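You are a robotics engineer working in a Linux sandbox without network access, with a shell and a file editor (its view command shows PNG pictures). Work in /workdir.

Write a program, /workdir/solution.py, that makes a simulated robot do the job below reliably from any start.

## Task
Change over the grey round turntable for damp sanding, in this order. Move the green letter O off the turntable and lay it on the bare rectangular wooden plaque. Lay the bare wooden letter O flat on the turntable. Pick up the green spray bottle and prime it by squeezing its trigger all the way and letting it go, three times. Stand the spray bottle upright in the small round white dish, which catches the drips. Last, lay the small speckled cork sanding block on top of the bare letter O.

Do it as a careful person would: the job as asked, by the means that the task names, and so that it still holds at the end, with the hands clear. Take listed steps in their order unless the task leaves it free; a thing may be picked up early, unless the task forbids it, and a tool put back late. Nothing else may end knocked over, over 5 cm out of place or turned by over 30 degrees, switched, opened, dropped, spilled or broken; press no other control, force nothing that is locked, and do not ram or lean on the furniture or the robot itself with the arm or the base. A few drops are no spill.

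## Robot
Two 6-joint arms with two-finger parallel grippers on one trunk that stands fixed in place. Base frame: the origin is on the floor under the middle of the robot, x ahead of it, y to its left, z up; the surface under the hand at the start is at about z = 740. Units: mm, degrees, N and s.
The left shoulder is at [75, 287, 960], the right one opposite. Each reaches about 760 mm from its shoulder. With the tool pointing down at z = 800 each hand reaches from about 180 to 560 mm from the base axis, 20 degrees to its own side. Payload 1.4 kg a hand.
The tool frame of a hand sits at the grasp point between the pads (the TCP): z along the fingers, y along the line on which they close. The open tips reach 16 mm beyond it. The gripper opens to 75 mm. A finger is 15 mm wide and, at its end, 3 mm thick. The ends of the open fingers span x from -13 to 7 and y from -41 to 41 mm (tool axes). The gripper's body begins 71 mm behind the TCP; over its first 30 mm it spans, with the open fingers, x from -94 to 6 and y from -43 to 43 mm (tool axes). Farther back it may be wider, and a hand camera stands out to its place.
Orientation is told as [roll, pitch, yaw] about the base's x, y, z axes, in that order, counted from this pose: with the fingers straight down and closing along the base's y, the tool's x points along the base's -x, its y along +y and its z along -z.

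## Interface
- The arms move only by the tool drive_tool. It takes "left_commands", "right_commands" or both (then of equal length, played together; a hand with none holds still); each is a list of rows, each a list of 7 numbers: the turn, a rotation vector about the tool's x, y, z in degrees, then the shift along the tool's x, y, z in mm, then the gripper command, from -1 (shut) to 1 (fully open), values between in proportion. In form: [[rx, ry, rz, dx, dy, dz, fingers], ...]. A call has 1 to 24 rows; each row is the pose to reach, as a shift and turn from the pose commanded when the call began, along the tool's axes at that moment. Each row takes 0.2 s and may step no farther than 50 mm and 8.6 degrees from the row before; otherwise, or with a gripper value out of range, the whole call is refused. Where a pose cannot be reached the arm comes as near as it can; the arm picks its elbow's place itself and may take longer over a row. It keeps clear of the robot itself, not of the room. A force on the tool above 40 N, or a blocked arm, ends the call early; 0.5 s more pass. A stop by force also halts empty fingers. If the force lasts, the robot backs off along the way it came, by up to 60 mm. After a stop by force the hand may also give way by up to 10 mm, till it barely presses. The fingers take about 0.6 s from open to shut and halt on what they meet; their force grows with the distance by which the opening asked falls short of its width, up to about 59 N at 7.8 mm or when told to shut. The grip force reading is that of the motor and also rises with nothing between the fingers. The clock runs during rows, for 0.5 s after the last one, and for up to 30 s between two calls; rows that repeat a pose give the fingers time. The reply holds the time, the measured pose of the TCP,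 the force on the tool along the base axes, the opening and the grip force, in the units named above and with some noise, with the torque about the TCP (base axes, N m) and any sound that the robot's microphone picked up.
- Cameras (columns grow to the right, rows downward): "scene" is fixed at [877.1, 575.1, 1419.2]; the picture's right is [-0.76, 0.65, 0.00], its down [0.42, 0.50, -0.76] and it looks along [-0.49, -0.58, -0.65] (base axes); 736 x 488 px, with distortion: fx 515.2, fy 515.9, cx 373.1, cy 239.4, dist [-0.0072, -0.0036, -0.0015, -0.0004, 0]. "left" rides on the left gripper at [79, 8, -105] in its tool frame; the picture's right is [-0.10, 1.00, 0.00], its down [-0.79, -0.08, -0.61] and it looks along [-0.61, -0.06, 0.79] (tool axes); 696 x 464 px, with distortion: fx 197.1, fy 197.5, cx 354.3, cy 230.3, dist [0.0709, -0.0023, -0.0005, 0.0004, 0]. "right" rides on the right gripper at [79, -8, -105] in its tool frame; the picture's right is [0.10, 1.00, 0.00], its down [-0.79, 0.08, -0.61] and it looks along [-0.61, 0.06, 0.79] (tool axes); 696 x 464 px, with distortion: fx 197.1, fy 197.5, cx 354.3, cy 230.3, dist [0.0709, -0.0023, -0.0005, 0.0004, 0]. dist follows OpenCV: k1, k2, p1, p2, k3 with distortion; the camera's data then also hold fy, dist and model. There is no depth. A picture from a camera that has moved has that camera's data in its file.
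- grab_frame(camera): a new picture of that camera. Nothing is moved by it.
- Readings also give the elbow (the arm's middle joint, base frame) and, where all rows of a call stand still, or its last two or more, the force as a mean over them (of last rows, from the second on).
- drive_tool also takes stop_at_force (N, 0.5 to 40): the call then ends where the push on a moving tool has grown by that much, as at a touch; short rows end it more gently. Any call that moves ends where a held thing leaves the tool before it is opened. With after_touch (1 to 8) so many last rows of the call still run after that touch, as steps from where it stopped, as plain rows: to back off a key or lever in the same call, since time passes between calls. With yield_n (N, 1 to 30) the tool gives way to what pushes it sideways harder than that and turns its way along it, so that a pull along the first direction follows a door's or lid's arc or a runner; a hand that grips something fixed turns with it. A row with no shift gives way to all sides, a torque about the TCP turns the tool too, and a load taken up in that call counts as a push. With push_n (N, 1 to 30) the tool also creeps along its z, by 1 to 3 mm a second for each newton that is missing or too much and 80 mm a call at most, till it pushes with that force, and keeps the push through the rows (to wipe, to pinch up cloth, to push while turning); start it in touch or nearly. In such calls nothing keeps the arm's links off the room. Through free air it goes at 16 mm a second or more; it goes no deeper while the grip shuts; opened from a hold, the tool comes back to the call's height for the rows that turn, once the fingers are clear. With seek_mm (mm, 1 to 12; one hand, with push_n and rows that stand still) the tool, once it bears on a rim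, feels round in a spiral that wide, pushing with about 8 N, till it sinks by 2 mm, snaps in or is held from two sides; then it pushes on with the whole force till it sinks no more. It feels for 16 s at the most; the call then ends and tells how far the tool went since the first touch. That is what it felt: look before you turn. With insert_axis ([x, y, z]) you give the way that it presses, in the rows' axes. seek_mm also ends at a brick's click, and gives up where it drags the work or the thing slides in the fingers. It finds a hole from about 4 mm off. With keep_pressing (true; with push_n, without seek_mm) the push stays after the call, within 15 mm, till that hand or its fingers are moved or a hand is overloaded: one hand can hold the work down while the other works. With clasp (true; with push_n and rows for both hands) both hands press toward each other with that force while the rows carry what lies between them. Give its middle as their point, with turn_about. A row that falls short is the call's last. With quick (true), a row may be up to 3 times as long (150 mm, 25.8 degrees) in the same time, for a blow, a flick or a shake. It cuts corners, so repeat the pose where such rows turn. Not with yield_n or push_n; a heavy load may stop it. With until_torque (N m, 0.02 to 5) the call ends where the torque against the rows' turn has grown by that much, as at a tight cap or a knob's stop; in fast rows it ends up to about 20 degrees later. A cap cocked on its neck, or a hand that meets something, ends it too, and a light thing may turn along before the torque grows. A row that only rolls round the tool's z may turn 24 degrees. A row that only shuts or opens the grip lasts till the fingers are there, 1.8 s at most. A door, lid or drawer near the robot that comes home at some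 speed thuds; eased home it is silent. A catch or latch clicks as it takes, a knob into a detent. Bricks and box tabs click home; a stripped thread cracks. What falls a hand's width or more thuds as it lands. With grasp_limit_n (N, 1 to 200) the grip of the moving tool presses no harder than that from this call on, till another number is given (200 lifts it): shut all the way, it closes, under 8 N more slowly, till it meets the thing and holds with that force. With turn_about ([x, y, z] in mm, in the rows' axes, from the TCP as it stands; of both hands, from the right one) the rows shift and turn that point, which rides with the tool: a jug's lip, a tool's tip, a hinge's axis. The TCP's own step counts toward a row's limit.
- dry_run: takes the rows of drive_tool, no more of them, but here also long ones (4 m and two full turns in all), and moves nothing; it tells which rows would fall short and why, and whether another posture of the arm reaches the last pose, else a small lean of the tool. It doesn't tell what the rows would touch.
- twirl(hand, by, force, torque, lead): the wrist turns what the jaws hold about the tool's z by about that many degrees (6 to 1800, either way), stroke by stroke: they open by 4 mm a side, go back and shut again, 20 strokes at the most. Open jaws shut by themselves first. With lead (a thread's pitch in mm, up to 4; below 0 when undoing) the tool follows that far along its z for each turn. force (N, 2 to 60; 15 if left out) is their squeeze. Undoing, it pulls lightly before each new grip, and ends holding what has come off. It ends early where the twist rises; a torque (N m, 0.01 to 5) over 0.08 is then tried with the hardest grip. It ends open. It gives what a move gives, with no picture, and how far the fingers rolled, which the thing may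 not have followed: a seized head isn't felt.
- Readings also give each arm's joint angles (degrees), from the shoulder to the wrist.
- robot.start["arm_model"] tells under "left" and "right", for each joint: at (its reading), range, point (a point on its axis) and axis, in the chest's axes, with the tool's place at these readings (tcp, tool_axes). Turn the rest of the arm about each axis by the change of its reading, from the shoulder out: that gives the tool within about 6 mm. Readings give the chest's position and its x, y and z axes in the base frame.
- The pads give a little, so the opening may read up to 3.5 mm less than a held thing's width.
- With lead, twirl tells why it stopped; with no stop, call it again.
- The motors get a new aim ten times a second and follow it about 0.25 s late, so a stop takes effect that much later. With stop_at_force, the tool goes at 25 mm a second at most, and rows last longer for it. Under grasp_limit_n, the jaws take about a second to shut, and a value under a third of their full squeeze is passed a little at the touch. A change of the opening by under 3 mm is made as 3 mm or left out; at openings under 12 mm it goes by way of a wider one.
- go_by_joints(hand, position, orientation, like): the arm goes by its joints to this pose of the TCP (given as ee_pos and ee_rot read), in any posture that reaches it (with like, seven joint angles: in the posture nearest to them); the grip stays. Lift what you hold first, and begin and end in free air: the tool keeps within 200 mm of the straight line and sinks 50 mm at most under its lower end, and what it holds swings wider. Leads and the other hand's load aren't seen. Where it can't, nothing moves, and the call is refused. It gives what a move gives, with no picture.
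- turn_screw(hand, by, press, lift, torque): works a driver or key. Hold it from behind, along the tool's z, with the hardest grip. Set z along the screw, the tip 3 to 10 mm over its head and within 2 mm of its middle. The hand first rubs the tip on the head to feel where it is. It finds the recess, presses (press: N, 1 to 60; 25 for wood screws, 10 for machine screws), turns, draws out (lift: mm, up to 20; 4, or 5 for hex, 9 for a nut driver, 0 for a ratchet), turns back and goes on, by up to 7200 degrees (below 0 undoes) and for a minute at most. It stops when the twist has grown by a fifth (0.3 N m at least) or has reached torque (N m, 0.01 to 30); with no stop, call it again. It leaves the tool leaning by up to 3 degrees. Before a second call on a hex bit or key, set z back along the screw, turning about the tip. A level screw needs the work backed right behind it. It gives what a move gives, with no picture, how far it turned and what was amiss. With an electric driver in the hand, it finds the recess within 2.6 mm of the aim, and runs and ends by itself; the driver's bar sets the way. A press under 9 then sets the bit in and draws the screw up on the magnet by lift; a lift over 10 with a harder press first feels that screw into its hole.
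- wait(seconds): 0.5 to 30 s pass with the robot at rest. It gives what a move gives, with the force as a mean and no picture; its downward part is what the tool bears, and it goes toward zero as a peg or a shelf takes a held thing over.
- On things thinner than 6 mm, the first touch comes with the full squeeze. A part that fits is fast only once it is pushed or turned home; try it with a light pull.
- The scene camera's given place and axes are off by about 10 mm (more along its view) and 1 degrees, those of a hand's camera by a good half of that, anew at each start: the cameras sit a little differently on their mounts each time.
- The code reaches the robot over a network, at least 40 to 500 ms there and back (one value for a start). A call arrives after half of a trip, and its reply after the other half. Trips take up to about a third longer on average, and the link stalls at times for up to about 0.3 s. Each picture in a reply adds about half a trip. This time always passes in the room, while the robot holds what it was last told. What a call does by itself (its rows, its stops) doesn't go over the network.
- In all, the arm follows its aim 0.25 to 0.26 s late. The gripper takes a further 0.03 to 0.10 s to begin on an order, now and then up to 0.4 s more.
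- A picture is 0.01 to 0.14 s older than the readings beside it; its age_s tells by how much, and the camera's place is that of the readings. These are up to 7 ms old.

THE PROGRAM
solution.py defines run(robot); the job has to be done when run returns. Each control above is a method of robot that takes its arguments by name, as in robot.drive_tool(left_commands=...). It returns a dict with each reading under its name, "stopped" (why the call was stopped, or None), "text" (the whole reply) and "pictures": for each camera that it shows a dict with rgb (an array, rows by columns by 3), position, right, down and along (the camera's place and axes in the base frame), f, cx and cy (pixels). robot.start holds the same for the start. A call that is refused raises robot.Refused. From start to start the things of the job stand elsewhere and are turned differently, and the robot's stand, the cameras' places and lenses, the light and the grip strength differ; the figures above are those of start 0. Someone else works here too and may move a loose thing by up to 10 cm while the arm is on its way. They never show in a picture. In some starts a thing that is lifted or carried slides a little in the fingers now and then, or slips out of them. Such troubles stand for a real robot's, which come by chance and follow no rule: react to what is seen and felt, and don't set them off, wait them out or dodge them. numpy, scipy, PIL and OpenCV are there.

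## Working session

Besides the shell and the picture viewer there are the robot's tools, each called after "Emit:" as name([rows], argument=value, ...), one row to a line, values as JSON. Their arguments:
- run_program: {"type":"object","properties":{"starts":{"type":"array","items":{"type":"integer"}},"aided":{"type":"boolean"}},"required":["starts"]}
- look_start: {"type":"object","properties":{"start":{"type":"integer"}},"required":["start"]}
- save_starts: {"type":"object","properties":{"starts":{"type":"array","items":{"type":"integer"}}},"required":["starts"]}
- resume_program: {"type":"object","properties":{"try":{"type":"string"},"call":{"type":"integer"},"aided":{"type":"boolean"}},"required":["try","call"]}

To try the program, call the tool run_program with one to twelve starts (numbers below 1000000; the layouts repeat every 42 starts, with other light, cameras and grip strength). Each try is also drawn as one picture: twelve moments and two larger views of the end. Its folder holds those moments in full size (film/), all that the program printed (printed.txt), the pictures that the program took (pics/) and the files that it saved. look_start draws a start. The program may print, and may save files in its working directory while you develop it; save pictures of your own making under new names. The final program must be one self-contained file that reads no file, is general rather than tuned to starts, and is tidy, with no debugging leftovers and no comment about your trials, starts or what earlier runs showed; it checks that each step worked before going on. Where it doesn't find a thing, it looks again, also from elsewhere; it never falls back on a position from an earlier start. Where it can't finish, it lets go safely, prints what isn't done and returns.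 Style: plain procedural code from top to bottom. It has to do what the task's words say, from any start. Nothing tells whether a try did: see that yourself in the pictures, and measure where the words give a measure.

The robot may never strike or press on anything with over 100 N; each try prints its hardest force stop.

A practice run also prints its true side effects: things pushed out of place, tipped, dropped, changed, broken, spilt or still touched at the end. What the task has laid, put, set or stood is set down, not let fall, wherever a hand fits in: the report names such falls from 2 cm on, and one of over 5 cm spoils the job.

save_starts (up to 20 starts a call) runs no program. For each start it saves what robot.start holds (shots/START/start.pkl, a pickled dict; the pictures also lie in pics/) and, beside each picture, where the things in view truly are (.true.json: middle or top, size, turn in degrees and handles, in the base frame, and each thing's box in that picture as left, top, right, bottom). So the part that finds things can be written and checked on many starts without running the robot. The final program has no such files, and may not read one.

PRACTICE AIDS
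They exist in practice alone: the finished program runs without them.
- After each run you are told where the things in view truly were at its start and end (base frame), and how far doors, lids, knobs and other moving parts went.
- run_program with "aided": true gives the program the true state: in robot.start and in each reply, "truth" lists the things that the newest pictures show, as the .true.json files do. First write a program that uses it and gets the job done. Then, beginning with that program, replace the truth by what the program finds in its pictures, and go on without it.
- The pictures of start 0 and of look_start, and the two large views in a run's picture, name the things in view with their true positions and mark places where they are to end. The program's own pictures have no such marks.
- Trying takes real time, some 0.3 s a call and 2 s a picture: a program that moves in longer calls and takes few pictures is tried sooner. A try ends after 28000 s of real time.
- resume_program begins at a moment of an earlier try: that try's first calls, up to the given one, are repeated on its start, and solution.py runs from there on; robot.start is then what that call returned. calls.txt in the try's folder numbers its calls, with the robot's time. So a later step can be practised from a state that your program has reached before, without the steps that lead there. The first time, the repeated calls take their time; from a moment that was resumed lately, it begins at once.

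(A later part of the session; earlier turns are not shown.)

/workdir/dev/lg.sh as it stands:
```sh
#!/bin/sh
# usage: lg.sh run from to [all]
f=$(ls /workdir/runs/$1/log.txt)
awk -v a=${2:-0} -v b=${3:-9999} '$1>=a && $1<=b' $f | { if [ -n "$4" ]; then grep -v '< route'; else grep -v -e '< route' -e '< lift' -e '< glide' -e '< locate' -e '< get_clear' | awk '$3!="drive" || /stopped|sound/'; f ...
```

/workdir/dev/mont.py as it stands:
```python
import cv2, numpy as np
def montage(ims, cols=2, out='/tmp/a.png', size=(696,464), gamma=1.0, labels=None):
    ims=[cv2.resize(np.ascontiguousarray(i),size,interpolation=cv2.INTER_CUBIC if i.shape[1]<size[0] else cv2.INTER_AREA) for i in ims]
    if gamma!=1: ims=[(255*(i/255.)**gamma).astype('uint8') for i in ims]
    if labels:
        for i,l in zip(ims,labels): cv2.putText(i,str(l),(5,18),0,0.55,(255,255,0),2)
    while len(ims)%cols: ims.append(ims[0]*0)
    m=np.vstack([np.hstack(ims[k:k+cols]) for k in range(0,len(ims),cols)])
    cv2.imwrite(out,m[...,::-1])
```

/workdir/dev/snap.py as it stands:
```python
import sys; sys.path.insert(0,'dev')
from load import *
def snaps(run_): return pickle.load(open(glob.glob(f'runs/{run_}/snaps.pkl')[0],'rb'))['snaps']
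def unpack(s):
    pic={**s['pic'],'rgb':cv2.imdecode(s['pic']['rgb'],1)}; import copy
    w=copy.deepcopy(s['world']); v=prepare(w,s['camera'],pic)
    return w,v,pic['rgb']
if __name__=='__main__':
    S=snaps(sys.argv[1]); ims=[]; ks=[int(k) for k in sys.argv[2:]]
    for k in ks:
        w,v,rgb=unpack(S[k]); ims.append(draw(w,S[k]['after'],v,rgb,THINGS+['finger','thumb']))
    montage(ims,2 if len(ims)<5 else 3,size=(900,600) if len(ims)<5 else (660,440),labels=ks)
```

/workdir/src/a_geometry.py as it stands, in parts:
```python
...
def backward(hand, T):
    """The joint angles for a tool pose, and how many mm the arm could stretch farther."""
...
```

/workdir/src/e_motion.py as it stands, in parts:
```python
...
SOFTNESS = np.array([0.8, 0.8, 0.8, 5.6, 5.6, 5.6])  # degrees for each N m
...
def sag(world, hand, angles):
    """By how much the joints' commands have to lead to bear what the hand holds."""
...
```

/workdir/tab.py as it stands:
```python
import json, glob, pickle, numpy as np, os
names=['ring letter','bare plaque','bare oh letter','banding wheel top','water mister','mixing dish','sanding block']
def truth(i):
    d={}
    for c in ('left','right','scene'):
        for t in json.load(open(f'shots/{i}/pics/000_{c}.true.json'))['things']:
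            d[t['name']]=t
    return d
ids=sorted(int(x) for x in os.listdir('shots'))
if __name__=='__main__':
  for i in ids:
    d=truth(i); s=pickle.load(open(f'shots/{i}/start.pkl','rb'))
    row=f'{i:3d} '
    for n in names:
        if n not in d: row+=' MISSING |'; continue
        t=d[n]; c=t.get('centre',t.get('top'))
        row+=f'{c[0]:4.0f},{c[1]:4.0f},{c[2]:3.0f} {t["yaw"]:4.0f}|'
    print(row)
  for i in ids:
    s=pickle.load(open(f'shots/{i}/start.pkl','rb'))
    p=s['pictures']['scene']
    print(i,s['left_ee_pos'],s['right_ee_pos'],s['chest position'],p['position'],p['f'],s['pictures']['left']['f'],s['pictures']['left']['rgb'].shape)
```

Emit:
run_program(starts=[0,1,2,3,5,6], aided=true)

```text
start 0: the program ran to its end; ended at 410 s after 220 calls; force stops 0; side effects: none; picture: runs/011_start0/film.png
truly, at the start (base frame, mm): ring letter middle [608.0, -172.0, 813.0], turned 1.0 degrees; bare plaque middle [688.0, -22.0, 749.0], turned -38.0 degrees; bare oh letter middle [337.0, -218.0, 755.0], turned 6.0 degrees; banding wheel top top [601.0, -163.0, 798.0], turned -135.0 degrees; water mister middle [524.0, 80.0, 852.0], turned 149.0 degrees; small spray bottle trigger middle [550.0, 64.0, 920.0], turned to -0.0 degrees (shut 0.0, open 20.0); mixing dish middle [591.0, 282.0, 754.0], turned -137.0 degrees; sanding block middle [311.0, -3.0, 755.0], turned 140.0 degrees; jar lid middle [319.0, -624.0, 819.0], turned 160.0 degrees; stencilled tee letter middle [222.0, -365.0, 755.0], turned -135.0 degrees; mosaic letter middle [135.0, -457.0, 755.0], turned -135.0 degrees; sage paint jar middle [319.0, -624.0, 782.0], turned 160.0 degrees; tub lid middle [81.0, -632.0, 789.0], turned 171.0 degrees; grey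 paintbrush middle [457.0, -532.0, 746.0], turned -57.0 degrees; filler tub middle [81.0, -632.0, 765.0], turned 171.0 degrees; crumpled glove middle [423.0, -648.0, 746.0]
truly, at the end (base frame, mm): ring letter middle [655.0, -17.0, 773.0], turned 79.0 degrees; bare plaque middle [686.0, -22.0, 749.0], turned -37.0 degrees; bare oh letter middle [603.0, -162.0, 813.0], turned -10.0 degrees; water mister middle [599.0, 283.0, 862.0], turned 179.0 degrees; small spray bottle trigger middle [627.0, 283.0, 931.0], turned to -0.0 degrees (shut 0.0, open 20.0); mixing dish middle [594.0, 282.0, 754.0], turned -137.0 degrees; sanding block middle [602.0, -166.0, 844.0], turned 58.0 degrees; jar lid middle [319.0, -624.0, 819.0], turned 160.0 degrees; mosaic letter middle [135.0, -457.0, 755.0], turned -135.0 degrees; sage paint jar middle [319.0, -624.0, 782.0], turned 160.0 degrees; stencilled tee letter middle [222.0, -365.0, 755.0], turned -135.0 degrees; tub lid middle [81.0, -632.0, 789.0], turned 171.0 degrees; filler tub middle [81.0, -632.0, 765.0], turned 171.0 degrees; black paintbrush middle [263.0, -789.0, 829.0], turned -174.0 degrees; grey paintbrush middle [457.0, -532.0, 746.0], turned -57.0 degrees; jar lid middle [114.0, -775.0, 805.0], turned -142.0 degrees
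truly, parts that move: small spray bottle trigger turns from 0 (shut) to 20 (open) degrees: -0 at the start, -0 to 20 on the way, -0 at the end; banding wheel head turns from 0 (shut) to 360 (open) degrees: 0 at the start, 0 to 5.1 on the way, 4.9 at the end
Trouble: the bare O slipped out of the right hand
Trouble: the bottle has to be held in another way
Trouble: the bottle met something before it was down
Trouble: the block has moved
The turntable is changed over.

start 1: the program ran to its end; ended at 645 s after 234 calls; force stops 0; side effects: none; picture: runs/011_start1/film.png
truly, at the start (base frame, mm): ring letter middle [626.0, 18.0, 813.0], turned -170.0 degrees; bare plaque middle [670.0, 169.0, 749.0], turned 9.0 degrees; bare oh letter middle [507.0, -190.0, 755.0], turned -83.0 degrees; banding wheel top top [640.0, 10.0, 798.0], turned -90.0 degrees; water mister middle [445.0, 98.0, 852.0], turned 96.0 degrees; small spray bottle trigger middle [448.0, 67.0, 920.0], turned to -0.0 degrees (shut 0.0, open 20.0); mixing dish middle [419.0, 363.0, 754.0], turned 143.0 degrees; sanding block middle [293.0, -114.0, 755.0], turned 82.0 degrees; mosaic letter middle [518.0, -527.0, 755.0], turned -90.0 degrees; stencilled tee letter middle [515.0, -401.0, 755.0], turned -90.0 degrees; stencilled serif letter middle [413.0, -693.0, 755.0], turned -90.0 degrees; bare aitch letter middle [590.0, 335.0, 755.0], turned -93.0 degrees
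truly, at the end (base frame, mm): ring letter middle [674.0, 188.0, 773.0], turned -81.0 degrees; bare plaque middle [670.0, 169.0, 749.0], turned 9.0 degrees; bare oh letter middle [507.0, -190.0, 755.0], turned -83.0 degrees; banding wheel top top [640.0, 10.0, 798.0], turned -83.0 degrees; water mister middle [445.0, 98.0, 852.0], turned 96.0 degrees; small spray bottle trigger middle [448.0, 67.0, 920.0], turned to -0.0 degrees (shut 0.0, open 20.0); mixing dish middle [419.0, 363.0, 754.0], turned 143.0 degrees; sanding block middle [293.0, -114.0, 755.0], turned 82.0 degrees; stencilled serif letter middle [413.0, -693.0, 755.0], turned -90.0 degrees; mosaic letter middle [518.0, -527.0, 755.0], turned -90.0 degrees; stencilled tee letter middle [515.0, -401.0, 755.0], turned -90.0 degrees; bare ell letter middle [590.0, 479.0, 755.0], turned -90.0 degrees
truly, parts that move: small spray bottle trigger turns from 0 (shut) to 20 (open) degrees: -0 at the start, -0 to -0 on the way, -0 at the end; banding wheel head turns from 0 (shut) to 360 (open) degrees: -0 at the start, -0 to 7.2 on the way, 7.2 at the end; glue gun trigger turns from 0 (shut) to 22 (open) degrees: -0 at the start, -0 to -0 on the way, -0 at the end
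Trouble: the green O slipped out of the left hand
Trouble: the green O has moved
Trouble: lost sight of the plaque
Trouble: lost sight of the plaque
Trouble: lost sight of the plaque
Trouble: lost sight of the plaque
Trouble: lost sight of the plaque
Not done: lay the green O on the plaque; lay the bare O on the turntable; prime the bottle; stand the bottle in the dish; lay the block on the bare O; check that all of it holds

start 2: the program ran to its end; ended at 766 s after 303 calls; force stops 0; side effects: none; picture: runs/011_start2/film.png
truly, at the start (base frame, mm): ring letter middle [584.0, -195.0, 813.0], turned 47.0 degrees; bare plaque middle [657.0, 8.0, 749.0], turned -46.0 degrees; bare oh letter middle [386.0, -273.0, 755.0], turned 77.0 degrees; banding wheel top top [601.0, -163.0, 798.0], turned -135.0 degrees; water mister middle [560.0, 185.0, 852.0], turned -135.0 degrees; small spray bottle trigger middle [581.0, 207.0, 920.0], turned to -0.0 degrees (shut 0.0, open 20.0); mixing dish middle [748.0, 258.0, 754.0], turned -132.0 degrees; sanding block middle [299.0, 29.0, 755.0], turned 20.0 degrees; jar lid middle [319.0, -624.0, 819.0], turned 160.0 degrees; stencilled tee letter middle [222.0, -365.0, 755.0], turned -135.0 degrees; mosaic letter middle [135.0, -457.0, 755.0], turned -135.0 degrees; sage paint jar middle [319.0, -624.0, 782.0], turned 160.0 degrees; tub lid middle [81.0, -632.0, 789.0], turned 171.0 degrees; grey paintbrush middle [457.0, -532.0, 746.0], turned -57.0 degrees; filler tub middle [81.0, -632.0, 765.0], turned 171.0 degrees; crumpled glove middle [423.0, -648.0, 746.0]
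truly, at the end (base frame, mm): ring letter middle [649.0, 20.0, 773.0], turned 48.0 degrees; bare plaque middle [657.0, 8.0, 749.0], turned -46.0 degrees; bare oh letter middle [386.0, -273.0, 755.0], turned 77.0 degrees; banding wheel top top [601.0, -163.0, 798.0], turned -135.0 degrees; water mister middle [560.0, 185.0, 852.0], turned -135.0 degrees; small spray bottle trigger middle [581.0, 207.0, 920.0], turned to -0.0 degrees (shut 0.0, open 20.0); mixing dish middle [748.0, 258.0, 754.0], turned -132.0 degrees; sanding block middle [299.0, 29.0, 755.0], turned 20.0 degrees; jar lid middle [319.0, -624.0, 819.0], turned 160.0 degrees; mosaic letter middle [135.0, -457.0, 755.0], turned -135.0 degrees; sage paint jar middle [319.0, -624.0, 782.0], turned 160.0 degrees; stencilled tee letter middle [222.0, -365.0, 755.0], turned -135.0 degrees; tub lid middle [81.0, -632.0, 789.0], turned 171.0 degrees; filler tub middle [81.0, -632.0, 765.0], turned 171.0 degrees; black paintbrush middle [263.0, -789.0, 829.0], turned -174.0 degrees; grey paintbrush middle [457.0, -532.0, 746.0], turned -57.0 degrees
truly, parts that move: small spray bottle trigger turns from 0 (shut) to 20 (open) degrees: -0 at the start, -0 to -0 on the way, -0 at the end; banding wheel head turns from 0 (shut) to 360 (open) degrees: 0 at the start, -0.5 to 0 on the way, -0.3 at the end
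Trouble: the green O has to be held in another way
Trouble: lost sight of the plaque
Trouble: lost sight of the plaque
Trouble: lost sight of the plaque
Trouble: lost sight of the plaque
Trouble: lost sight of the plaque
Going on from the last command: it found no way there; nothing moved
Trouble: lost sight of the plaque
Not done: lay the green O on the plaque; lay the bare O on the turntable; prime the bottle; stand the bottle in the dish; lay the block on the bare O; check that all of it holds

start 3: the program ran to its end; ended at 863 s after 377 calls; force stops 0; side effects: mister tipped; saucer was pushed out of place; picture: runs/011_start3/film.png
truly, at the start (base frame, mm): ring letter middle [582.0, -170.0, 813.0], turned 100.0 degrees; bare plaque middle [698.0, 8.0, 749.0], turned 134.0 degrees; bare oh letter middle [284.0, -106.0, 755.0], turned -150.0 degrees; banding wheel top top [601.0, -163.0, 798.0], turned -135.0 degrees; water mister middle [487.0, 198.0, 852.0], turned -139.0 degrees; small spray bottle trigger middle [510.0, 218.0, 920.0], turned to -0.0 degrees (shut 0.0, open 20.0); mixing dish middle [691.0, 291.0, 754.0], turned -17.0 degrees; sanding block middle [517.0, 14.0, 755.0], turned 109.0 degrees; jar lid middle [319.0, -624.0, 819.0], turned 160.0 degrees; stencilled tee letter middle [222.0, -365.0, 755.0], turned -135.0 degrees; mosaic letter middle [135.0, -457.0, 755.0], turned -135.0 degrees; sage paint jar middle [319.0, -624.0, 782.0], turned 160.0 degrees; grey paintbrush middle [457.0, -532.0, 746.0], turned -57.0 degrees; crumpled glove middle [423.0, -648.0, 746.0]; black paintbrush middle [263.0, -789.0, 829.0], turned -174.0 degrees; crumpled glove middle [428.0, -718.0, 745.0]
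truly, at the end (base frame, mm): ring letter middle [694.0, 4.0, 773.0], turned 75.0 degrees; bare plaque middle [698.0, 8.0, 749.0], turned 134.0 degrees; bare oh letter middle [599.0, -162.0, 813.0], turned 123.0 degrees; banding wheel top top [601.0, -163.0, 798.0], turned -137.0 degrees; water mister middle [503.0, 263.0, 759.0], turned 53.0 degrees; small spray bottle trigger middle [432.0, 279.0, 746.0], turned to -0.0 degrees (shut 0.0, open 20.0); mixing dish middle [672.0, 283.0, 754.0], turned -123.0 degrees; sanding block middle [517.0, 14.0, 755.0], turned 109.0 degrees; jar lid middle [319.0, -624.0, 819.0], turned 160.0 degrees; sage paint jar middle [319.0, -624.0, 782.0], turned 160.0 degrees; mosaic letter middle [135.0, -457.0, 755.0], turned -135.0 degrees; stencilled tee letter middle [222.0, -365.0, 755.0], turned -135.0 degrees; tub lid middle [81.0, -632.0, 789.0], turned 171.0 degrees; filler tub middle [81.0, -632.0, 765.0], turned 171.0 degrees; black paintbrush middle [263.0, -789.0, 829.0], turned -174.0 degrees; grey paintbrush middle [457.0, -532.0, 746.0], turned -57.0 degrees
truly, parts that move: small spray bottle trigger turns from 0 (shut) to 20 (open) degrees: -0 at the start, -0 to 20 on the way, -0 at the end; banding wheel head turns from 0 (shut) to 360 (open) degrees: -0 at the start, -1.7 to -0 on the way, -1.7 at the end
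Trouble: the green O met something before it was down
Trouble: the right arm stopped: stopped in row 2 (right hand): the held thing left the tool; the commanded pose is now the measured one
Trouble: the right arm stopped: stopped in row 2 (right hand): the held thing left the tool; the commanded pose is now the measured one
Trouble: the trigger was not pulled all the way
Trouble: lost sight of the bottle
Trouble: lost sight of the bottle
Trouble: lost sight of the bottle
Trouble: lost sight of the bottle
Trouble: the bottle is not where it was
Trouble: the bottle is not where it was
Trouble: the bottle is not where it was
Not done: stand the bottle in the dish; lay the block on the bare O; check that all of it holds

start 5: the program ran to its end; ended at 948 s after 403 calls; force stops 0; side effects: none; picture: runs/011_start5/film.png
truly, at the start (base frame, mm): ring letter middle [622.0, -162.0, 813.0], turned 68.0 degrees; bare plaque middle [687.0, -4.0, 749.0], turned 135.0 degrees; bare oh letter middle [346.0, -260.0, 755.0], turned -128.0 degrees; banding wheel top top [601.0, -163.0, 798.0], turned -135.0 degrees; water mister middle [541.0, 209.0, 852.0], turned -122.0 degrees; small spray bottle trigger middle [557.0, 235.0, 920.0], turned to -0.0 degrees (shut 0.0, open 20.0); mixing dish middle [702.0, 243.0, 754.0], turned -41.0 degrees; sanding block middle [346.0, -54.0, 755.0], turned 144.0 degrees; stencilled tee letter middle [222.0, -365.0, 755.0], turned -135.0 degrees; banding wheel head middle [601.0, -163.0, 792.0], turned to 0.0 degrees (shut 0.0, open 360.0); banding wheel middle [601.0, -163.0, 762.0], turned -135.0 degrees; mosaic letter middle [135.0, -457.0, 755.0], turned -135.0 degrees
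truly, at the end (base frame, mm): ring letter middle [668.0, -4.0, 773.0], turned 45.0 degrees; bare plaque middle [687.0, -4.0, 749.0], turned 135.0 degrees; bare oh letter middle [602.0, -162.0, 813.0], turned -60.0 degrees; banding wheel top top [601.0, -163.0, 798.0], turned -143.0 degrees; water mister middle [709.0, 243.0, 861.0], turned -179.0 degrees; small spray bottle trigger middle [739.0, 244.0, 929.0], turned to -0.0 degrees (shut 0.0, open 20.0); mixing dish middle [701.0, 243.0, 754.0], turned -42.0 degrees; sanding block middle [602.0, -164.0, 844.0], turned -151.0 degrees; jar lid middle [319.0, -624.0, 819.0], turned 160.0 degrees; sage paint jar middle [319.0, -624.0, 782.0], turned 160.0 degrees; mosaic letter middle [135.0, -457.0, 755.0], turned -135.0 degrees; stencilled tee letter middle [222.0, -365.0, 755.0], turned -135.0 degrees; tub lid middle [81.0, -632.0, 789.0], turned 171.0 degrees; filler tub middle [81.0, -632.0, 765.0], turned 171.0 degrees; black paintbrush middle [262.0, -789.0, 829.0], turned -174.0 degrees; grey paintbrush middle [457.0, -532.0, 746.0], turned -57.0 degrees
truly, parts that move: small spray bottle trigger turns from 0 (shut) to 20 (open) degrees: -0 at the start, -0 to 20 on the way, -0 at the end; banding wheel head turns from 0 (shut) to 360 (open) degrees: 0 at the start, -11.1 to 0 on the way, -8.4 at the end
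Trouble: lost sight of the plaque
Trouble: the fingers did not get round the trigger
Trouble: the fingers did not get round the trigger
Trouble: the fingers did not get round the trigger
Trouble: the right arm stopped: stopped in row 2 (right hand): the held thing left the tool; the commanded pose is now the measured one
Trouble: the fingers did not get round the trigger
Trouble: the block did not stay on the bare O
Trouble: no grasp of the block will do
Trouble: no grasp of the block will do
Trouble: no grasp of the block will do
Trouble: no grasp of the block will do
Trouble: no grasp of the block will do
Trouble: no grasp of the block will do
Not done: lay the block on the bare O; check that all of it holds

start 6: the program ran to its end; ended at 640 s after 294 calls; force stops 0; side effects: none; picture: runs/011_start6/film.png
truly, at the start (base frame, mm): ring letter middle [678.0, -59.0, 813.0], turned -116.0 degrees; bare plaque middle [627.0, 120.0, 749.0], turned 6.0 degrees; bare oh letter middle [491.0, -260.0, 755.0], turned -157.0 degrees; banding wheel top top [690.0, -40.0, 798.0], turned -90.0 degrees; water mister middle [335.0, 61.0, 852.0], turned 87.0 degrees; small spray bottle trigger middle [333.0, 31.0, 920.0], turned to -0.0 degrees (shut 0.0, open 20.0); mixing dish middle [346.0, 192.0, 754.0], turned -104.0 degrees; sanding block middle [482.0, -34.0, 755.0], turned -154.0 degrees; bare aitch letter middle [640.0, 285.0, 755.0], turned -93.0 degrees
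truly, at the end (base frame, mm): ring letter middle [632.0, 129.0, 773.0], turned -84.0 degrees; bare plaque middle [629.0, 120.0, 749.0], turned 6.0 degrees; bare oh letter middle [658.0, -50.0, 813.0], turned -76.0 degrees; water mister middle [355.0, 187.0, 862.0], turned 164.0 degrees; small spray bottle trigger middle [384.0, 177.0, 929.0], turned to -0.0 degrees (shut 0.0, open 20.0); mixing dish middle [348.0, 191.0, 754.0], turned -104.0 degrees; sanding block middle [650.0, -45.0, 844.0], turned -160.0 degrees; stencilled serif letter middle [463.0, -743.0, 755.0], turned -90.0 degrees; mosaic letter middle [568.0, -577.0, 755.0], turned -90.0 degrees
truly, parts that move: small spray bottle trigger turns from 0 (shut) to 20 (open) degrees: -0 at the start, -0 to 20 on the way, -0 at the end; banding wheel head turns from 0 (shut) to 360 (open) degrees: -0 at the start, -0.7 to 3.3 on the way, 3.2 at the end; glue gun trigger turns from 0 (shut) to 22 (open) degrees: -0 at the start, -0 to -0 on the way, -0 at the end; glue gun switch slides from 0 (shut) to 16 (open) mm: 0 at the start, 0 to 0 on the way, 0 at the end
Trouble: the bare O has to be held in another way
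Trouble: the right arm stopped: stopped in row 2 (right hand): the held thing left the tool; the commanded pose is now the measured one
Trouble: lost sight of the plaque
The turntable is changed over.
```

```bash
cd /workdir && grep -n -e '!!' -e plan -e calib runs/011_start3/log.txt | sed 's/  */ /g' | cut -c1-170 | head -30
```

```text
7: 4 19.5 < calibrate ['left'] [ 5.2 2.8 2.9 -0.1 0.3 0. ] [8.4 3.1] 0.2s
13: 8 27.3 < calibrate ['right'] [ 2.5 2.7 1. 0.1 0.2 -0.3] [8.8 4.1] 0.2s
43: 21 65.8 < plan ['green O'] cost 11.8 left [ 534.8 -198.8 827.2] h-44 t56 spot False 0.5s
80: 43 108.2 !! set_down RuntimeError('the green O met something before it was down')
145: 86 192.4 < plan ['bare O'] cost 0.0 right [ 320. -100.2 766.1] h121 t27 spot False 1.4s
190:113 243.2 < plan ['bottle'] cost 1.2 left [487.3 201.8 952.6] h41 t60 spot False 0.9s
229:139 299.9 !! squeeze_trigger RuntimeError('the right arm stopped: stopped in row 2 (right hand): the held thing left the tool; the commanded pose is now the measured 
253:154 328.5 !! squeeze_trigger RuntimeError('the right arm stopped: stopped in row 2 (right hand): the held thing left the tool; the commanded pose is now the measured 
388:246 528.0 !! locate RuntimeError('lost sight of the bottle')
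427:274 606.1 !! locate RuntimeError('lost sight of the bottle')
472:307 688.9 !! locate RuntimeError('lost sight of the bottle')
512:336 766.1 !! locate RuntimeError('lost sight of the bottle')
525:344 786.9 < plan ['bottle'] cost 9.1 left [459.3 305.1 767.6] h-36 t15 spot [440. 140. 740.] 0.7s
532:349 794.6 !! pick RuntimeError('the bottle is not where it was')
545:357 815.2 < plan ['bottle'] cost 9.0 left [459.3 305. 767.6] h-36 t15 spot [440. 140. 740.] 0.7s
552:362 823.1 !! pick RuntimeError('the bottle is not where it was')
565:370 843.5 < plan ['bottle'] cost 9.1 left [459.3 304.3 767.5] h-35 t15 spot [440. 140. 740.] 0.7s
572:375 851.5 !! pick RuntimeError('the bottle is not where it was')
```

View /workdir/runs/011_start3/film.png

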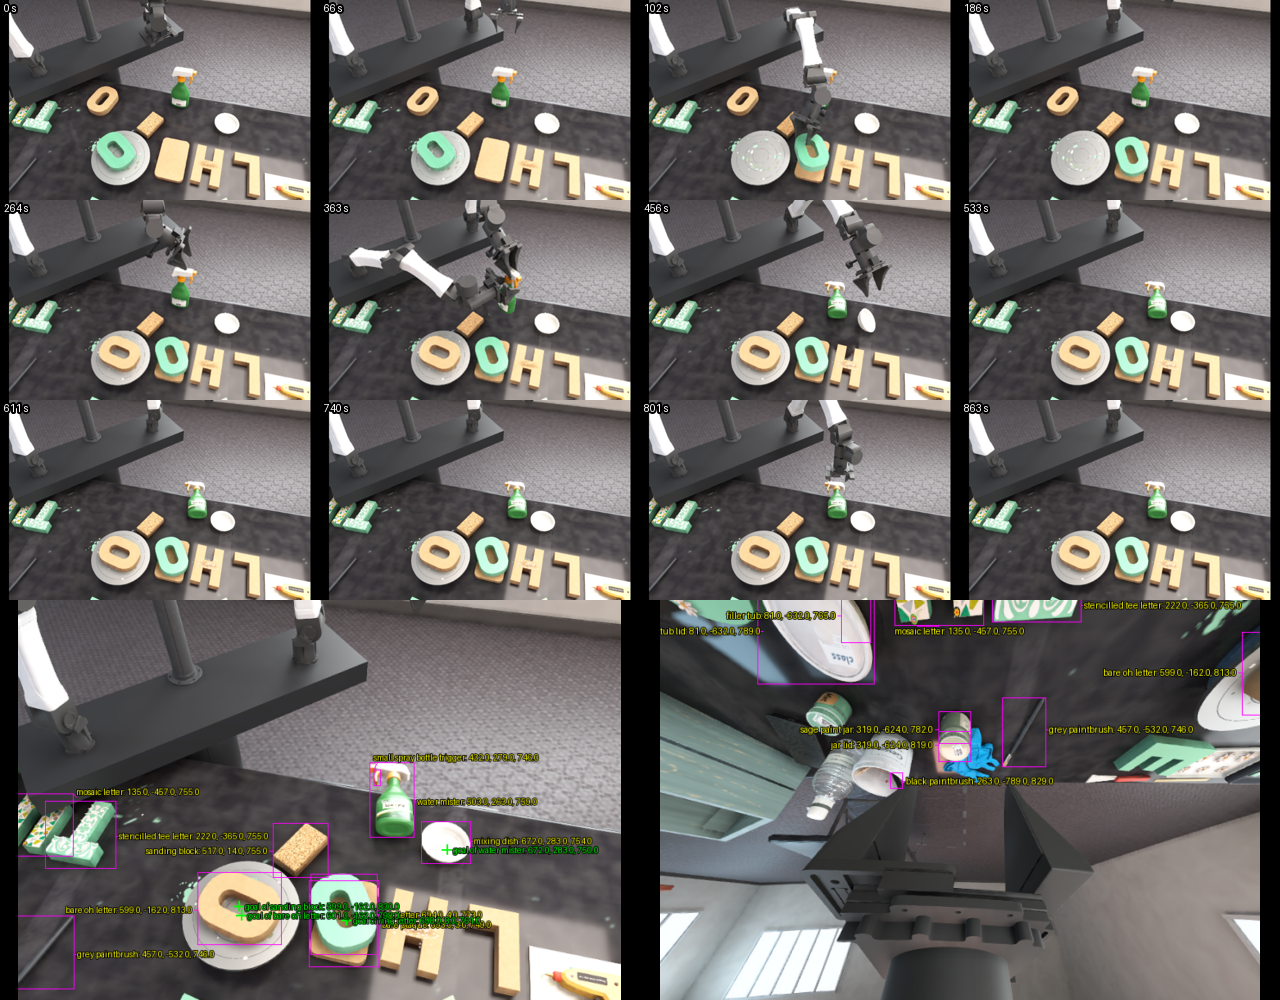

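```bash
cd /workdir && W=150 dev/lg.sh 011_start3 114 146 all | grep -v -e '< glide' | cut -c1-150; echo ...; W=150 dev/lg.sh 011_start3 186 222 all | tail -42
```

```text
115 256.3 drive r 24 [337.1 -507.4 1038.9] w 56.2 f 0.0 [3.8 -2.4 2.5] 
116 258.3 drive r 7 [232.7 -511.6 1051.7] w 56.2 f 0.0 [3.3 -2.1 2.5] 
116 258.3 < travel [right] [233.6 -506.8 1050. ] h-50 t20 miss [-0.1 1.4 -0.7]
118 264.4 drive l 24 [489.1 195. 1015.7] w 74.9 f 0.0 [-4.3 4.8 -2. ] 
118 264.4 < travel [left] [487.3 201.8 1012.6] h41 t60 miss [0.4 -1.6 1.1]
119 265.6 drive l 2 [489.2 195. 1016.2] w 69.8 f 0.1 [-3.8 2.7 -1.3] 
120 265.6 look#46 left bot? | dis | (-2,2,-0)
121 265.6 look#47 scene bot | tur gre bot bar dis blo | (-2,2,-0)
122 268.9 drive l 4 [489.6 197.7 988.6] w 69.8 f 0.1 [2. -2. 2.4] 
123 268.9 look#48 left bot? | | (-2,2,-0)
123 268.9 < home_in [left] miss [1.4 0.3 -0.9] 0.2deg
124 272.4 drive l 9 [487.7 197. 952.9] w 69.8 f 0.1 [-0.4 -0.4 1.4] 
125 273.8 drive l 2 [487.8 197.1 952.4] w 23.8 f 56.2 [0.2 -0.4 2.6] 
126 276.4 drive l 10 [488.4 195.2 1005.5] w 23.8 f 56.1 [-0.4 0.6 -10.7] 
126 276.4 < lift [left]
127 276.4 look#49 left bot | bot | JUMP [bot] (-2,2,-0) bot(-5,-4,4 t1/8)
127 276.4 < pick [left, bottle]
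129 283.1 drive l 20 [363.3 -128.7 1018.7] w 23.8 f 56.3 [2.1 -4.5 -1.8] 
129 283.1 < travel [left] [365.3 -119.6 1005.1] h-1 t67 miss [-0.4 -2.1 9.7]
130 283.1 look#50 scene bot? | tur gre bar dis blo | (-2,2,-0) bot(-8,1,4 t8/1)
131 285.8 drive r 2 [231.8 -511.2 1051. ] w 74.9 f 0.0 [1.8 -0.6 1.5] 
133 291.4 drive r 21 [373.9 -184.8 1000.7] w 74.9 f 0.1 [-0.9 -1.3 1.4] 
133 291.4 < travel [right] [375.5 -183.2 1003.2] h89 t59 miss [-0.9 -0.9 -2.7]
134 291.4 look#51 right bot | tur gre bot bar dis blo | JUMP [bot] (-2,2,-0) bot(0,-1,3 t8/8)
135 293.6 drive r 5 [369.9 -156.5 981.6] w 74.9 f 0.1 [4.7 -4.7 -0.7] 
136 293.6 look#52 right bot | tur gre bot bar dis blo | (-2,2,-0) bot(0,-1,3 t8/8)
136 293.6 < home_in [right] miss [-0.1 -0.8 -2.3] 0.9deg
137 297.2 drive r 10 [374.1 -121.1 965.2] w 74.9 f 0.0 [-0.2 -1.3 1.7] 
138 298.4 drive r 2 [374.6 -121.6 963.9] w 64.1 f 0.1 [-1.6 0. 0.2] 
139 299.9 drive r 2 [371.7 -121.5 960.4] w 56.9 f 9.2 [0.6 -0.5 -1. ] stopped in row 2 (right hand): the held thing left the tool; the comma 
139 299.9 !! squeeze_trigger RuntimeError(the right arm stopped: stopped in row 2 (right hand): the held thing left the tool; the commanded pose is no
140 301.5 drive r 2 [371.8 -121.6 959.3] w 74.9 f 0.1 [-2.4 0.5 -1.8] 
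141 303.9 drive r 9 [366.4 -181.8 993.9] w 74.9 f 0.0 [-2.8 2.5 -0.2] 
141 303.9 < get_clear []
143 310.0 drive r 22 [232.5 -511.9 1050.6] w 74.9 f 0.0 [3.3 -3. 3.2] 
143 310.0 < travel [right] [233.6 -506.8 1050. ] h-50 t20 miss [0.8 -0.4 -0.7]
145 313.0 drive l 8 [370.5 -130.3 1022.3] w 23.8 f 56.0 [-0.7 1.7 -6.1] 
145 313.0 < travel [left] [370.2 -120.5 1008.1] h3 t60 miss [1.5 -2. 10.7]
146 313.0 look#53 scene bot? | tur gre bar dis blo | (-2,2,-0) bot(0,-1,3 t2/3)
...
194 412.1 drive r 5 [558.2 181.9 957.7] w 74.9 f 0.1 [-7. -4.9 1.3] 
194 412.1 < squeeze_trigger [right] True
195 413.2 drive r 2 [556. 183.2 957.5] w 64.1 f 0.1 [-5.6 -2.7 1.2] 
196 414.2 drive r 2 [553.6 183. 957.3] w 57.2 f 10.3 [2.7 2.4 0.2] 
197 415.8 drive r 5 [549.5 182.6 956.1] w 51.8 f 55.9 [6.3 3.5 0. ] 
198 417.4 drive r 5 [558.3 181.3 956.9] w 74.9 f 0.0 [-7.7 -4.8 1.1] 
198 417.4 < squeeze_trigger [right] True
199 419.7 drive r 9 [558.3 111.5 942.4] w 74.9 f 0.1 [6.8 2.6 -2.7] 
199 419.7 < glide [right] miss [-0.4 -0.1 -7. ] 0.7deg
200 419.7 look#62 right bot? | | (-2,2,-0) bot(2,1,6 t2/2)
202 427.0 drive r 24 [602.1 -379.3 1056.4] w 74.9 f 0.0 [0.3 0.1 -1. ] 
203 431.4 drive r 19 [233.3 -509.7 1050.3] w 74.9 f 0.2 [2.9 -4.3 3.1] 
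203 431.4 < travel [right] [233.6 -506.8 1050. ] h-50 t20 miss [0.9 2. -1.6]
205 435.6 drive l 14 [702. 289.1 1045.2] w 23.8 f 56.8 [-15.6 -0.4 -11.6] 
205 435.6 < travel [left] [698.9 289.1 1018.5] h2 t57 miss [1.8 0.5 16.5]
206 435.6 look#63 left bot? dis? | | (-2,2,-0) bot(2,3,4 t2/2)
207 435.6 look#64 scene dis | tur gre bot bar dis blo | (-2,2,-0) bot(1,1,2 t2/2)
207 435.6 < locate [dish]
208 439.5 drive l 6 [706.9 288.9 1013.1] w 23.8 f 55.6 [3.8 -0.5 -1.8] 
208 439.5 < glide [left] miss [5. -1. 9.4] 1.8deg
209 439.5 look#65 left bot dis? | bot | JUMP [bot] (-2,2,-0) bot(-5,2,1 t2/5)
210 441.4 drive l 3 [697.2 290.1 1009.7] w 23.8 f 55.7 [9.4 -0.4 -5. ] 
210 441.4 < glide [left] miss [2.1 -0. 3.6] 0.9deg
210 441.4 < home_in [left] miss [2.1 -0. 3.6] 0.9deg
211 444.1 drive l 9 [697. 289.2 990.1] w 23.8 f 55.8 [4.8 -0.3 -0.6] 
211 444.1 < glide [left] miss [2. -0.9 13.9] 2.2deg
212 445.4 drive l 4 [694.7 288.7 984.1] w 23.8 f 55.8 [1.9 0.6 1.2] stopped in row 4 (left hand): the force on the tool changed by as much 
212 445.4 < glide [left] miss [-0.6 -1.4 8. ] 0.8deg
213 446.6 drive l 3 [695. 290.2 983.7] w 23.8 f 55.8 [1. -0.1 2.7] 
213 446.6 < glide [left] miss [-0.3 0.1 7.6] 0.8deg
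214 451.8 drive l 9 [691. 289.8 977.8] w 23.8 f 56.0 [1.1 0.1 10.7] 
214 451.8 < glide [left] miss [-4. -0.3 14.6] 2.3deg
215 453.0 drive l 2 [681.7 289.5 947.2] w 58.0 f 0.2 [0.6 -0.3 7.9] 
216 455.2 drive l 8 [664. 290.7 968.2] w 58.0 f 0.1 [-1.3 -0.7 -2.4] 
216 455.2 < glide [left] miss [-18.8 1.4 -37.7] 7.7deg
217 455.2 look#66 left bot? | gre | (-1,2,-0) dis(13,11,-22 t47/1) bot(198,27,97 t91/0)
217 455.2 < set_down [left, bottle, dish] True
218 455.2 look#67 scene dis? bot? | tur gre bar blo | (-1,2,-0) dis(16,-0,-21 t42/1) bot(200,28,103 t100/0)
220 463.9 drive l 13 [539.6 227. 1046.9] w 58.0 f 0.0 [11.1 -0.8 6. ] 
220 463.9 < travel [left] [536.3 230.1 1044.5] h8 t32 miss [-0.3 -0.5 -3.5]
221 465.0 drive l 2 [539.5 227.2 1046.5] w 74.9 f 0.0 [6.2 -1.6 2.8] 
222 465.0 look#68 left bot? | tur gre dis | JUMP [dis] (-2,2,-0) bot(201,28,103 t100/0)
```

```bash
cd /workdir && export OMP_NUM_THREADS=1 && cat > dev/lag.py <<'E'
import sys; sys.path.insert(0,'dev')
from load import *
for run_ in sys.argv[2:]:
  S=pickle.load(open(f'runs/{run_}/snaps.pkl','rb'))['snaps']; last=None; print(run_); n=0
  for k,s in enumerate(S):
    w=s['world']; h=w['belief']['holder'].get(sys.argv[1])
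    if not h: continue
    q=w['angles'][h]; lag=backward(h,w['aim'][h])[0]-q
    if last is not None and np.abs(q-last).max()<0.3: continue
    last=q; n+=1
    if n<7: print(k,h[0],q.round(),'lag',lag,'torque',sag(w,h,q)/SOFTNESS)
E
python dev/lag.py bottle 011_start3 011_start0 011_start5 011_start6 010_start0 | sed 's/  */ /g'
```

```text
011_start3
49 l [ 28. 14. 96. 36. 142. 54.] lag [ 0.1 -2.7 -1.6 -2.3 2.2 -0.2] torque [ 0. -2.6 -2.2 -0.6 0.5 0.1]
50 l [ 68. 27. 82. 24. 146. 44.] lag [ 0.1 -1. -1.1 -4.3 3.2 -0.2] torque [ 0. -3.2 -2.4 -0.8 0.5 0.1]
53 l [ 66. 34. 64. 45. 143. 55.] lag [-0.2 -1. -2.2 -1.8 2.3 0.9] torque [ 0. -3.2 -2.3 -0.7 0.5 0.1]
55 l [ 66. 35. 63. 46. 143. 55.] lag [-0.1 -1.4 -1.4 -2.8 2.4 0.4] torque [ 0. -3.2 -2.3 -0.7 0.5 0.1]
56 l [ 18. 11. 103. 4. 107. 13.] lag [-0. -2.8 -1. -6. 0.3 -0.2] torque [ 0. -3.1 -2.8 -1.2 0.1 0.1]
59 l [ 18. 11. 103. 3. 107. 13.] lag [ 0.2 -1.3 -1.2 -4.8 0.7 -0.5] torque [ 0. -3.1 -2.8 -1.2 0.1 0.1]
011_start0
41 l [23. 33. 67. 46. 85. -9.] lag [-0.1 -1.7 -1.5 -3.7 -0.2 -0.2] torque [ 0. -2.9 -2. -0.5 0. -0. ]
42 l [ 26. 20. 83. 44. 108. 14.] lag [ 0.4 -2.4 -1.2 -3.1 1.4 0.6] torque [ 0. -2.6 -2. -0.4 0.2 -0.1]
45 l [ 26. 20. 83. 45. 108. 14.] lag [ 0.2 -2. -1.5 -4.1 1.3 0.8] torque [ 0. -2.6 -2. -0.4 0.3 -0.1]
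46 l [ 24. 23. 73. 53. 105. 14.] lag [-0.2 -0.7 -2.3 -2.3 0.5 0.3] torque [ 0. -2.6 -1.9 -0.3 0.2 -0.1]
48 l [ 24. 22. 80. 48. 106. 14.] lag [ 0.1 -2.4 -0.9 -3.4 1. 0.2] torque [ 0. -2.5 -1.9 -0.3 0.2 -0.1]
53 l [ 24. 18. 87. 42. 107. 15.] lag [-0. -2.3 -2.1 -2.9 0.8 0.3] torque [ 0. -2.5 -2. -0.4 0.2 -0.1]
011_start5
56 l [ 25. 38. 64. 62. 154. 76.] lag [-0.1 -2.7 -2. -0.4 2.6 -0.5] torque [ 0. -2.9 -1.9 -0.3 0.7 0.1]
57 l [ 18. 12. 110. -8. 107. 11.] lag [-0.4 -2.9 -0.6 -6.7 -0.3 -0.3] torque [-0. -3.1 -2.7 -1.2 0.1 0.1]
60 l [ 18. 12. 110. -9. 107. 11.] lag [-0.3 -2.7 -1. -6.5 -0.3 -0.3] torque [ 0. -3.1 -2.7 -1.2 0.1 0.1]
61 l [ 18. 12. 108. -7. 107. 11.] lag [-0.2 -2.6 -2.1 -6.2 0.8 0. ] torque [ 0. -3.1 -2.8 -1.2 0.1 0.1]
65 l [ 18. 12. 108. -7. 106. 12.] lag [ 0.2 -1.2 -1.8 -5.9 0.9 -0.2] torque [ 0. -3.1 -2.8 -1.3 0.1 0.1]
68 l [ 18. 12. 108. -7. 107. 12.] lag [ 0. -2.7 -0.8 -6.2 0.6 -0.3] torque [ 0. -3.1 -2.8 -1.2 0.1 0.1]
011_start6
47 l [ 31. 1. 104. 47. 53. -53.] lag [ 0.2 -1.8 -2.1 -1.5 -1.3 0.3] torque [ 0. -2.2 -2.2 -0.6 -0.4 -0.1]
48 l [ 47. -4. 110. 29. 113. 24.] lag [ 0.3 -0.7 -2.3 -3.5 1.5 0.4] torque [ 0. -2.4 -2.5 -0.9 0.2 0. ]
51 l [ 46. -4. 110. 28. 113. 25.] lag [-0. -1.9 -1.3 -4.2 1.3 0.5] torque [ 0. -2.4 -2.5 -0.9 0.2 0. ]
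55 l [ 25. -23. 120. 34. 99. 8.] lag [ 0.1 -1.6 -0.7 -4. 0.1 -0.1] torque [ 0. -1.9 -2.5 -1. 0.1 -0. ]
57 l [ 25. -23. 128. 27. 99. 7.] lag [ 0.2 -0.9 -0.6 -4.8 0.7 -0. ] torque [ 0. -1.9 -2.5 -1. 0.1 -0. ]
010_start0
38 l [23. 31. 70. 43. 85. -8.] lag [ 0.1 -1.2 -1.1 -0.6 -0.1 0. ] torque [ 0. -3. -2.1 -0.5 -0. -0. ]
42 l [23. 25. 82. 41. 88. -6.] lag [ 0. -2.4 -2.3 -2.6 0.2 0.1] torque [ 0. -2.7 -2. -0.4 0. -0. ]
43 l [ 19. 15. 94. 37. 104. 10.] lag [-0.4 -2.3 -1. -3.6 0.6 0.4] torque [ 0. -2.4 -2. -0.4 0.2 -0.1]
45 l [ 19. 16. 92. 39. 103. 9.] lag [-0.3 -1.3 -1.7 -3.8 0.5 -0.3] torque [ 0. -2.4 -2. -0.4 0.2 -0.1]
49 l [ 19. 16. 92. 39. 103. 9.] lag [-0.1 -1.4 -1.4 -4.4 1. 0.2] torque [ 0. -2.4 -1.9 -0.4 0.2 -0.1]
50 l [ 2. 42. 48. 56. 91. -3.] lag [-0.3 -1.6 -0.4 -4. -0.6 -0.4] torque [ 0. -3. -1.9 -0.4 0.1 -0. ]
```

```bash
cd /workdir && export OMP_NUM_THREADS=1 && grep -n -e '!!' -e '< plan' runs/011_start5/log.txt runs/011_start0/log.txt runs/011_start2/log.txt runs/011_start6/log.txt | grep -v -e 'lost sight' -e 'cost inf' | sed -e 's/  */ /g' -e 's/runs.011_start//' -e 's/.log.txt:[0-9]*://' | cut -c1-130; W=150 dev/lg.sh 011_start3 30 44 all | grep -v '< lift'
```

```text
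5 23 73.6 < plan ['green O'] cost 5.0 right [ 570.5 -129.6 826.2] h50 t56 spot False 0.4s
5115 296.4 < plan ['bare O'] cost 0.0 right [ 369.8 -234.5 766. ] h-39 t27 spot False 1.9s
5142 353.2 < plan ['bottle'] cost 1.6 left [542. 217. 952.] h58 t65 spot False 0.9s
5227 551.0 !! squeeze_trigger RuntimeError('the right arm stopped: stopped in row 2 (right hand): the held thing left the tool; th
5308 721.1 < plan ['block'] cost 0.0 right [337.9 -52. 765.3] h-37 t36 spot False 0.3s
0 22 61.9 < plan ['green O'] cost 7.4 right [ 630.9 -124.6 825.9] h-35 t60 spot False 0.2s
0 51 114.6 < plan ['bare O'] cost 0.0 right [ 300.7 -217.6 765.6] h96 t36 spot False 1.6s
0 65 145.9 !! travel RuntimeError('the bare O slipped out of the right hand')
0 65 145.9 !! set_down RuntimeError('the bare O slipped out of the right hand')
0 66 145.9 < plan ['bare O'] cost 0.0 right [ 346.3 -189.1 765.6] h101 t36 spot False 1.9s
0 89 183.3 < plan ['bottle'] cost 0.4 left [523.4 79.5 954.5] h-30 t45 spot False 0.5s
0146 282.6 < plan ['bottle'] cost 0.0 left [478.4 135.4 953.2] h-1 t45 spot False 0.1s
0164 310.2 !! set_down RuntimeError('the bottle met something before it was down')
0183 335.2 < plan ['block'] cost 0.5 right [295.6 -24.6 764.6] h53 t47 spot False 0.2s
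0190 354.3 !! pick RuntimeError('the block has moved')
0191 354.3 < plan ['block'] cost 1.0 right [315.8 -6.6 765.4] h140 t36 spot False 0.4s
2 23 77.4 < plan ['green O'] cost 5.7 right [ 554.9 -146.9 826.5] h29 t56 spot False 0.5s
2 52 147.2 < plan ['green O'] cost 0.5 left [437.2 31.6 764.7] h-66 t47 spot False 0.9s
6 23 64.1 < plan ['green O'] cost 3.4 left [683.8 -22.9 826.3] h-26 t60 spot False 0.3s
6 48 111.8 < plan ['bare O'] cost 4.3 right [ 451.6 -268.9 763.9] h-67 t52 spot False 0.4s
6 78 170.7 < plan ['bare O'] cost 5.1 right [ 545.9 -178.8 764.3] h90 t52 spot False 0.3s
6103 216.5 < plan ['bottle'] cost 0.9 left [333. 65.4 953.9] h-93 t45 spot False 0.9s
6139 294.2 !! squeeze_trigger RuntimeError('the right arm stopped: stopped in row 2 (right hand): the held thing left the tool; th
6177 369.9 < plan ['block'] cost 3.1 right [470.8 -39.4 762.6] h26 t52 spot False 0.1s
6257 565.0 < plan ['green O'] cost 3.1 left [633.9 166.1 789.2] h5 t42 spot False 1.0s
 30 87.4 drive l 2 [532.9 -207.4 844. ] w 45.0 f 55.3 [-0.7 1.7 1.8] 
 31 90.0 drive l 10 [529. -205.1 882.4] w 42.5 f 53.3 [0.9 0.1 -4.4] 
 32 90.0 look#19 left gre? | | (-2,2,0) gre(1,-1,1 t9/5)
 32 90.0 < pick [left, green O]
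 34 95.3 drive l 13 [640.2 -7. 864. ] w 42.5 f 52.7 [4.6 -1.8 -0.5] 
 34 95.3 < travel [left] [640.1 -5.1 847.5] h-59 t60 miss [0.8 1.8 2.2]
 35 95.3 look#20 left gre? pla | tur pla | (-2,2,-1) gre(1,1,-3 t13/0)
 36 95.3 look#21 scene pla | tur gre bot bar dis pla blo | (-2,2,0) gre(0,1,0 t13/4)
 36 95.3 < locate [plaque]
 37 98.9 drive l 3 [637.9 -0.9 848. ] w 42.1 f 52.7 [-1.4 -1.1 -2.9] 
 37 98.9 < glide [left] miss [0.4 -0.1 3.3] 0.2deg
 38 98.9 look#22 left gre? pla? | tur blo | (-2,2,-1) gre(1,2,-1 t9/2)
 39 101.0 drive l 1 [632.9 1.9 831.3] w 42.1 f 52.0 [15.3 -5. -6.7] 
 39 101.0 < glide [left] miss [-4.6 2.3 -13.6] 1.6deg
 40 102.0 drive l 2 [636.9 -0.1 846. ] w 42.1 f 52.7 [0.6 -0.3 -4.8] 
 40 102.0 < glide [left] miss [-0.3 0.1 0.9] 0.3deg
 41 102.0 look#23 left gre? pla? | tur blo | (-2,2,-1) gre(-0,2,-1 t11/1)
 41 102.0 < home_in [left] miss [1.4 0.4 -0.7] 0.9deg
 42 107.0 drive l 11 [638.7 -1.6 813.5] w 42.1 f 52.2 [0.5 -0.4 0.7] 
 42 107.0 < glide [left] miss [1.8 -1.2 9. ] 0.8deg
 43 108.2 drive l 3 [640.4 -1.8 813.3] w 42.1 f 52.5 [0.1 -0.3 2.3] 
 43 108.2 < glide [left] miss [3.6 -1.4 8.7] 1.3deg
 43 108.2 !! set_down RuntimeError(the green O met something before it was down)
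 44 110.8 drive l 10 [639. -0.9 850.5] w 42.1 f 52.7 [-0.9 0.2 -5.6] 
 44 110.8 < get_clear []
```

```bash
cd /workdir && export OMP_NUM_THREADS=1 && python dev/snap.py 011_start3 18 19 20 21 46 63
```

```text
(no output)
```

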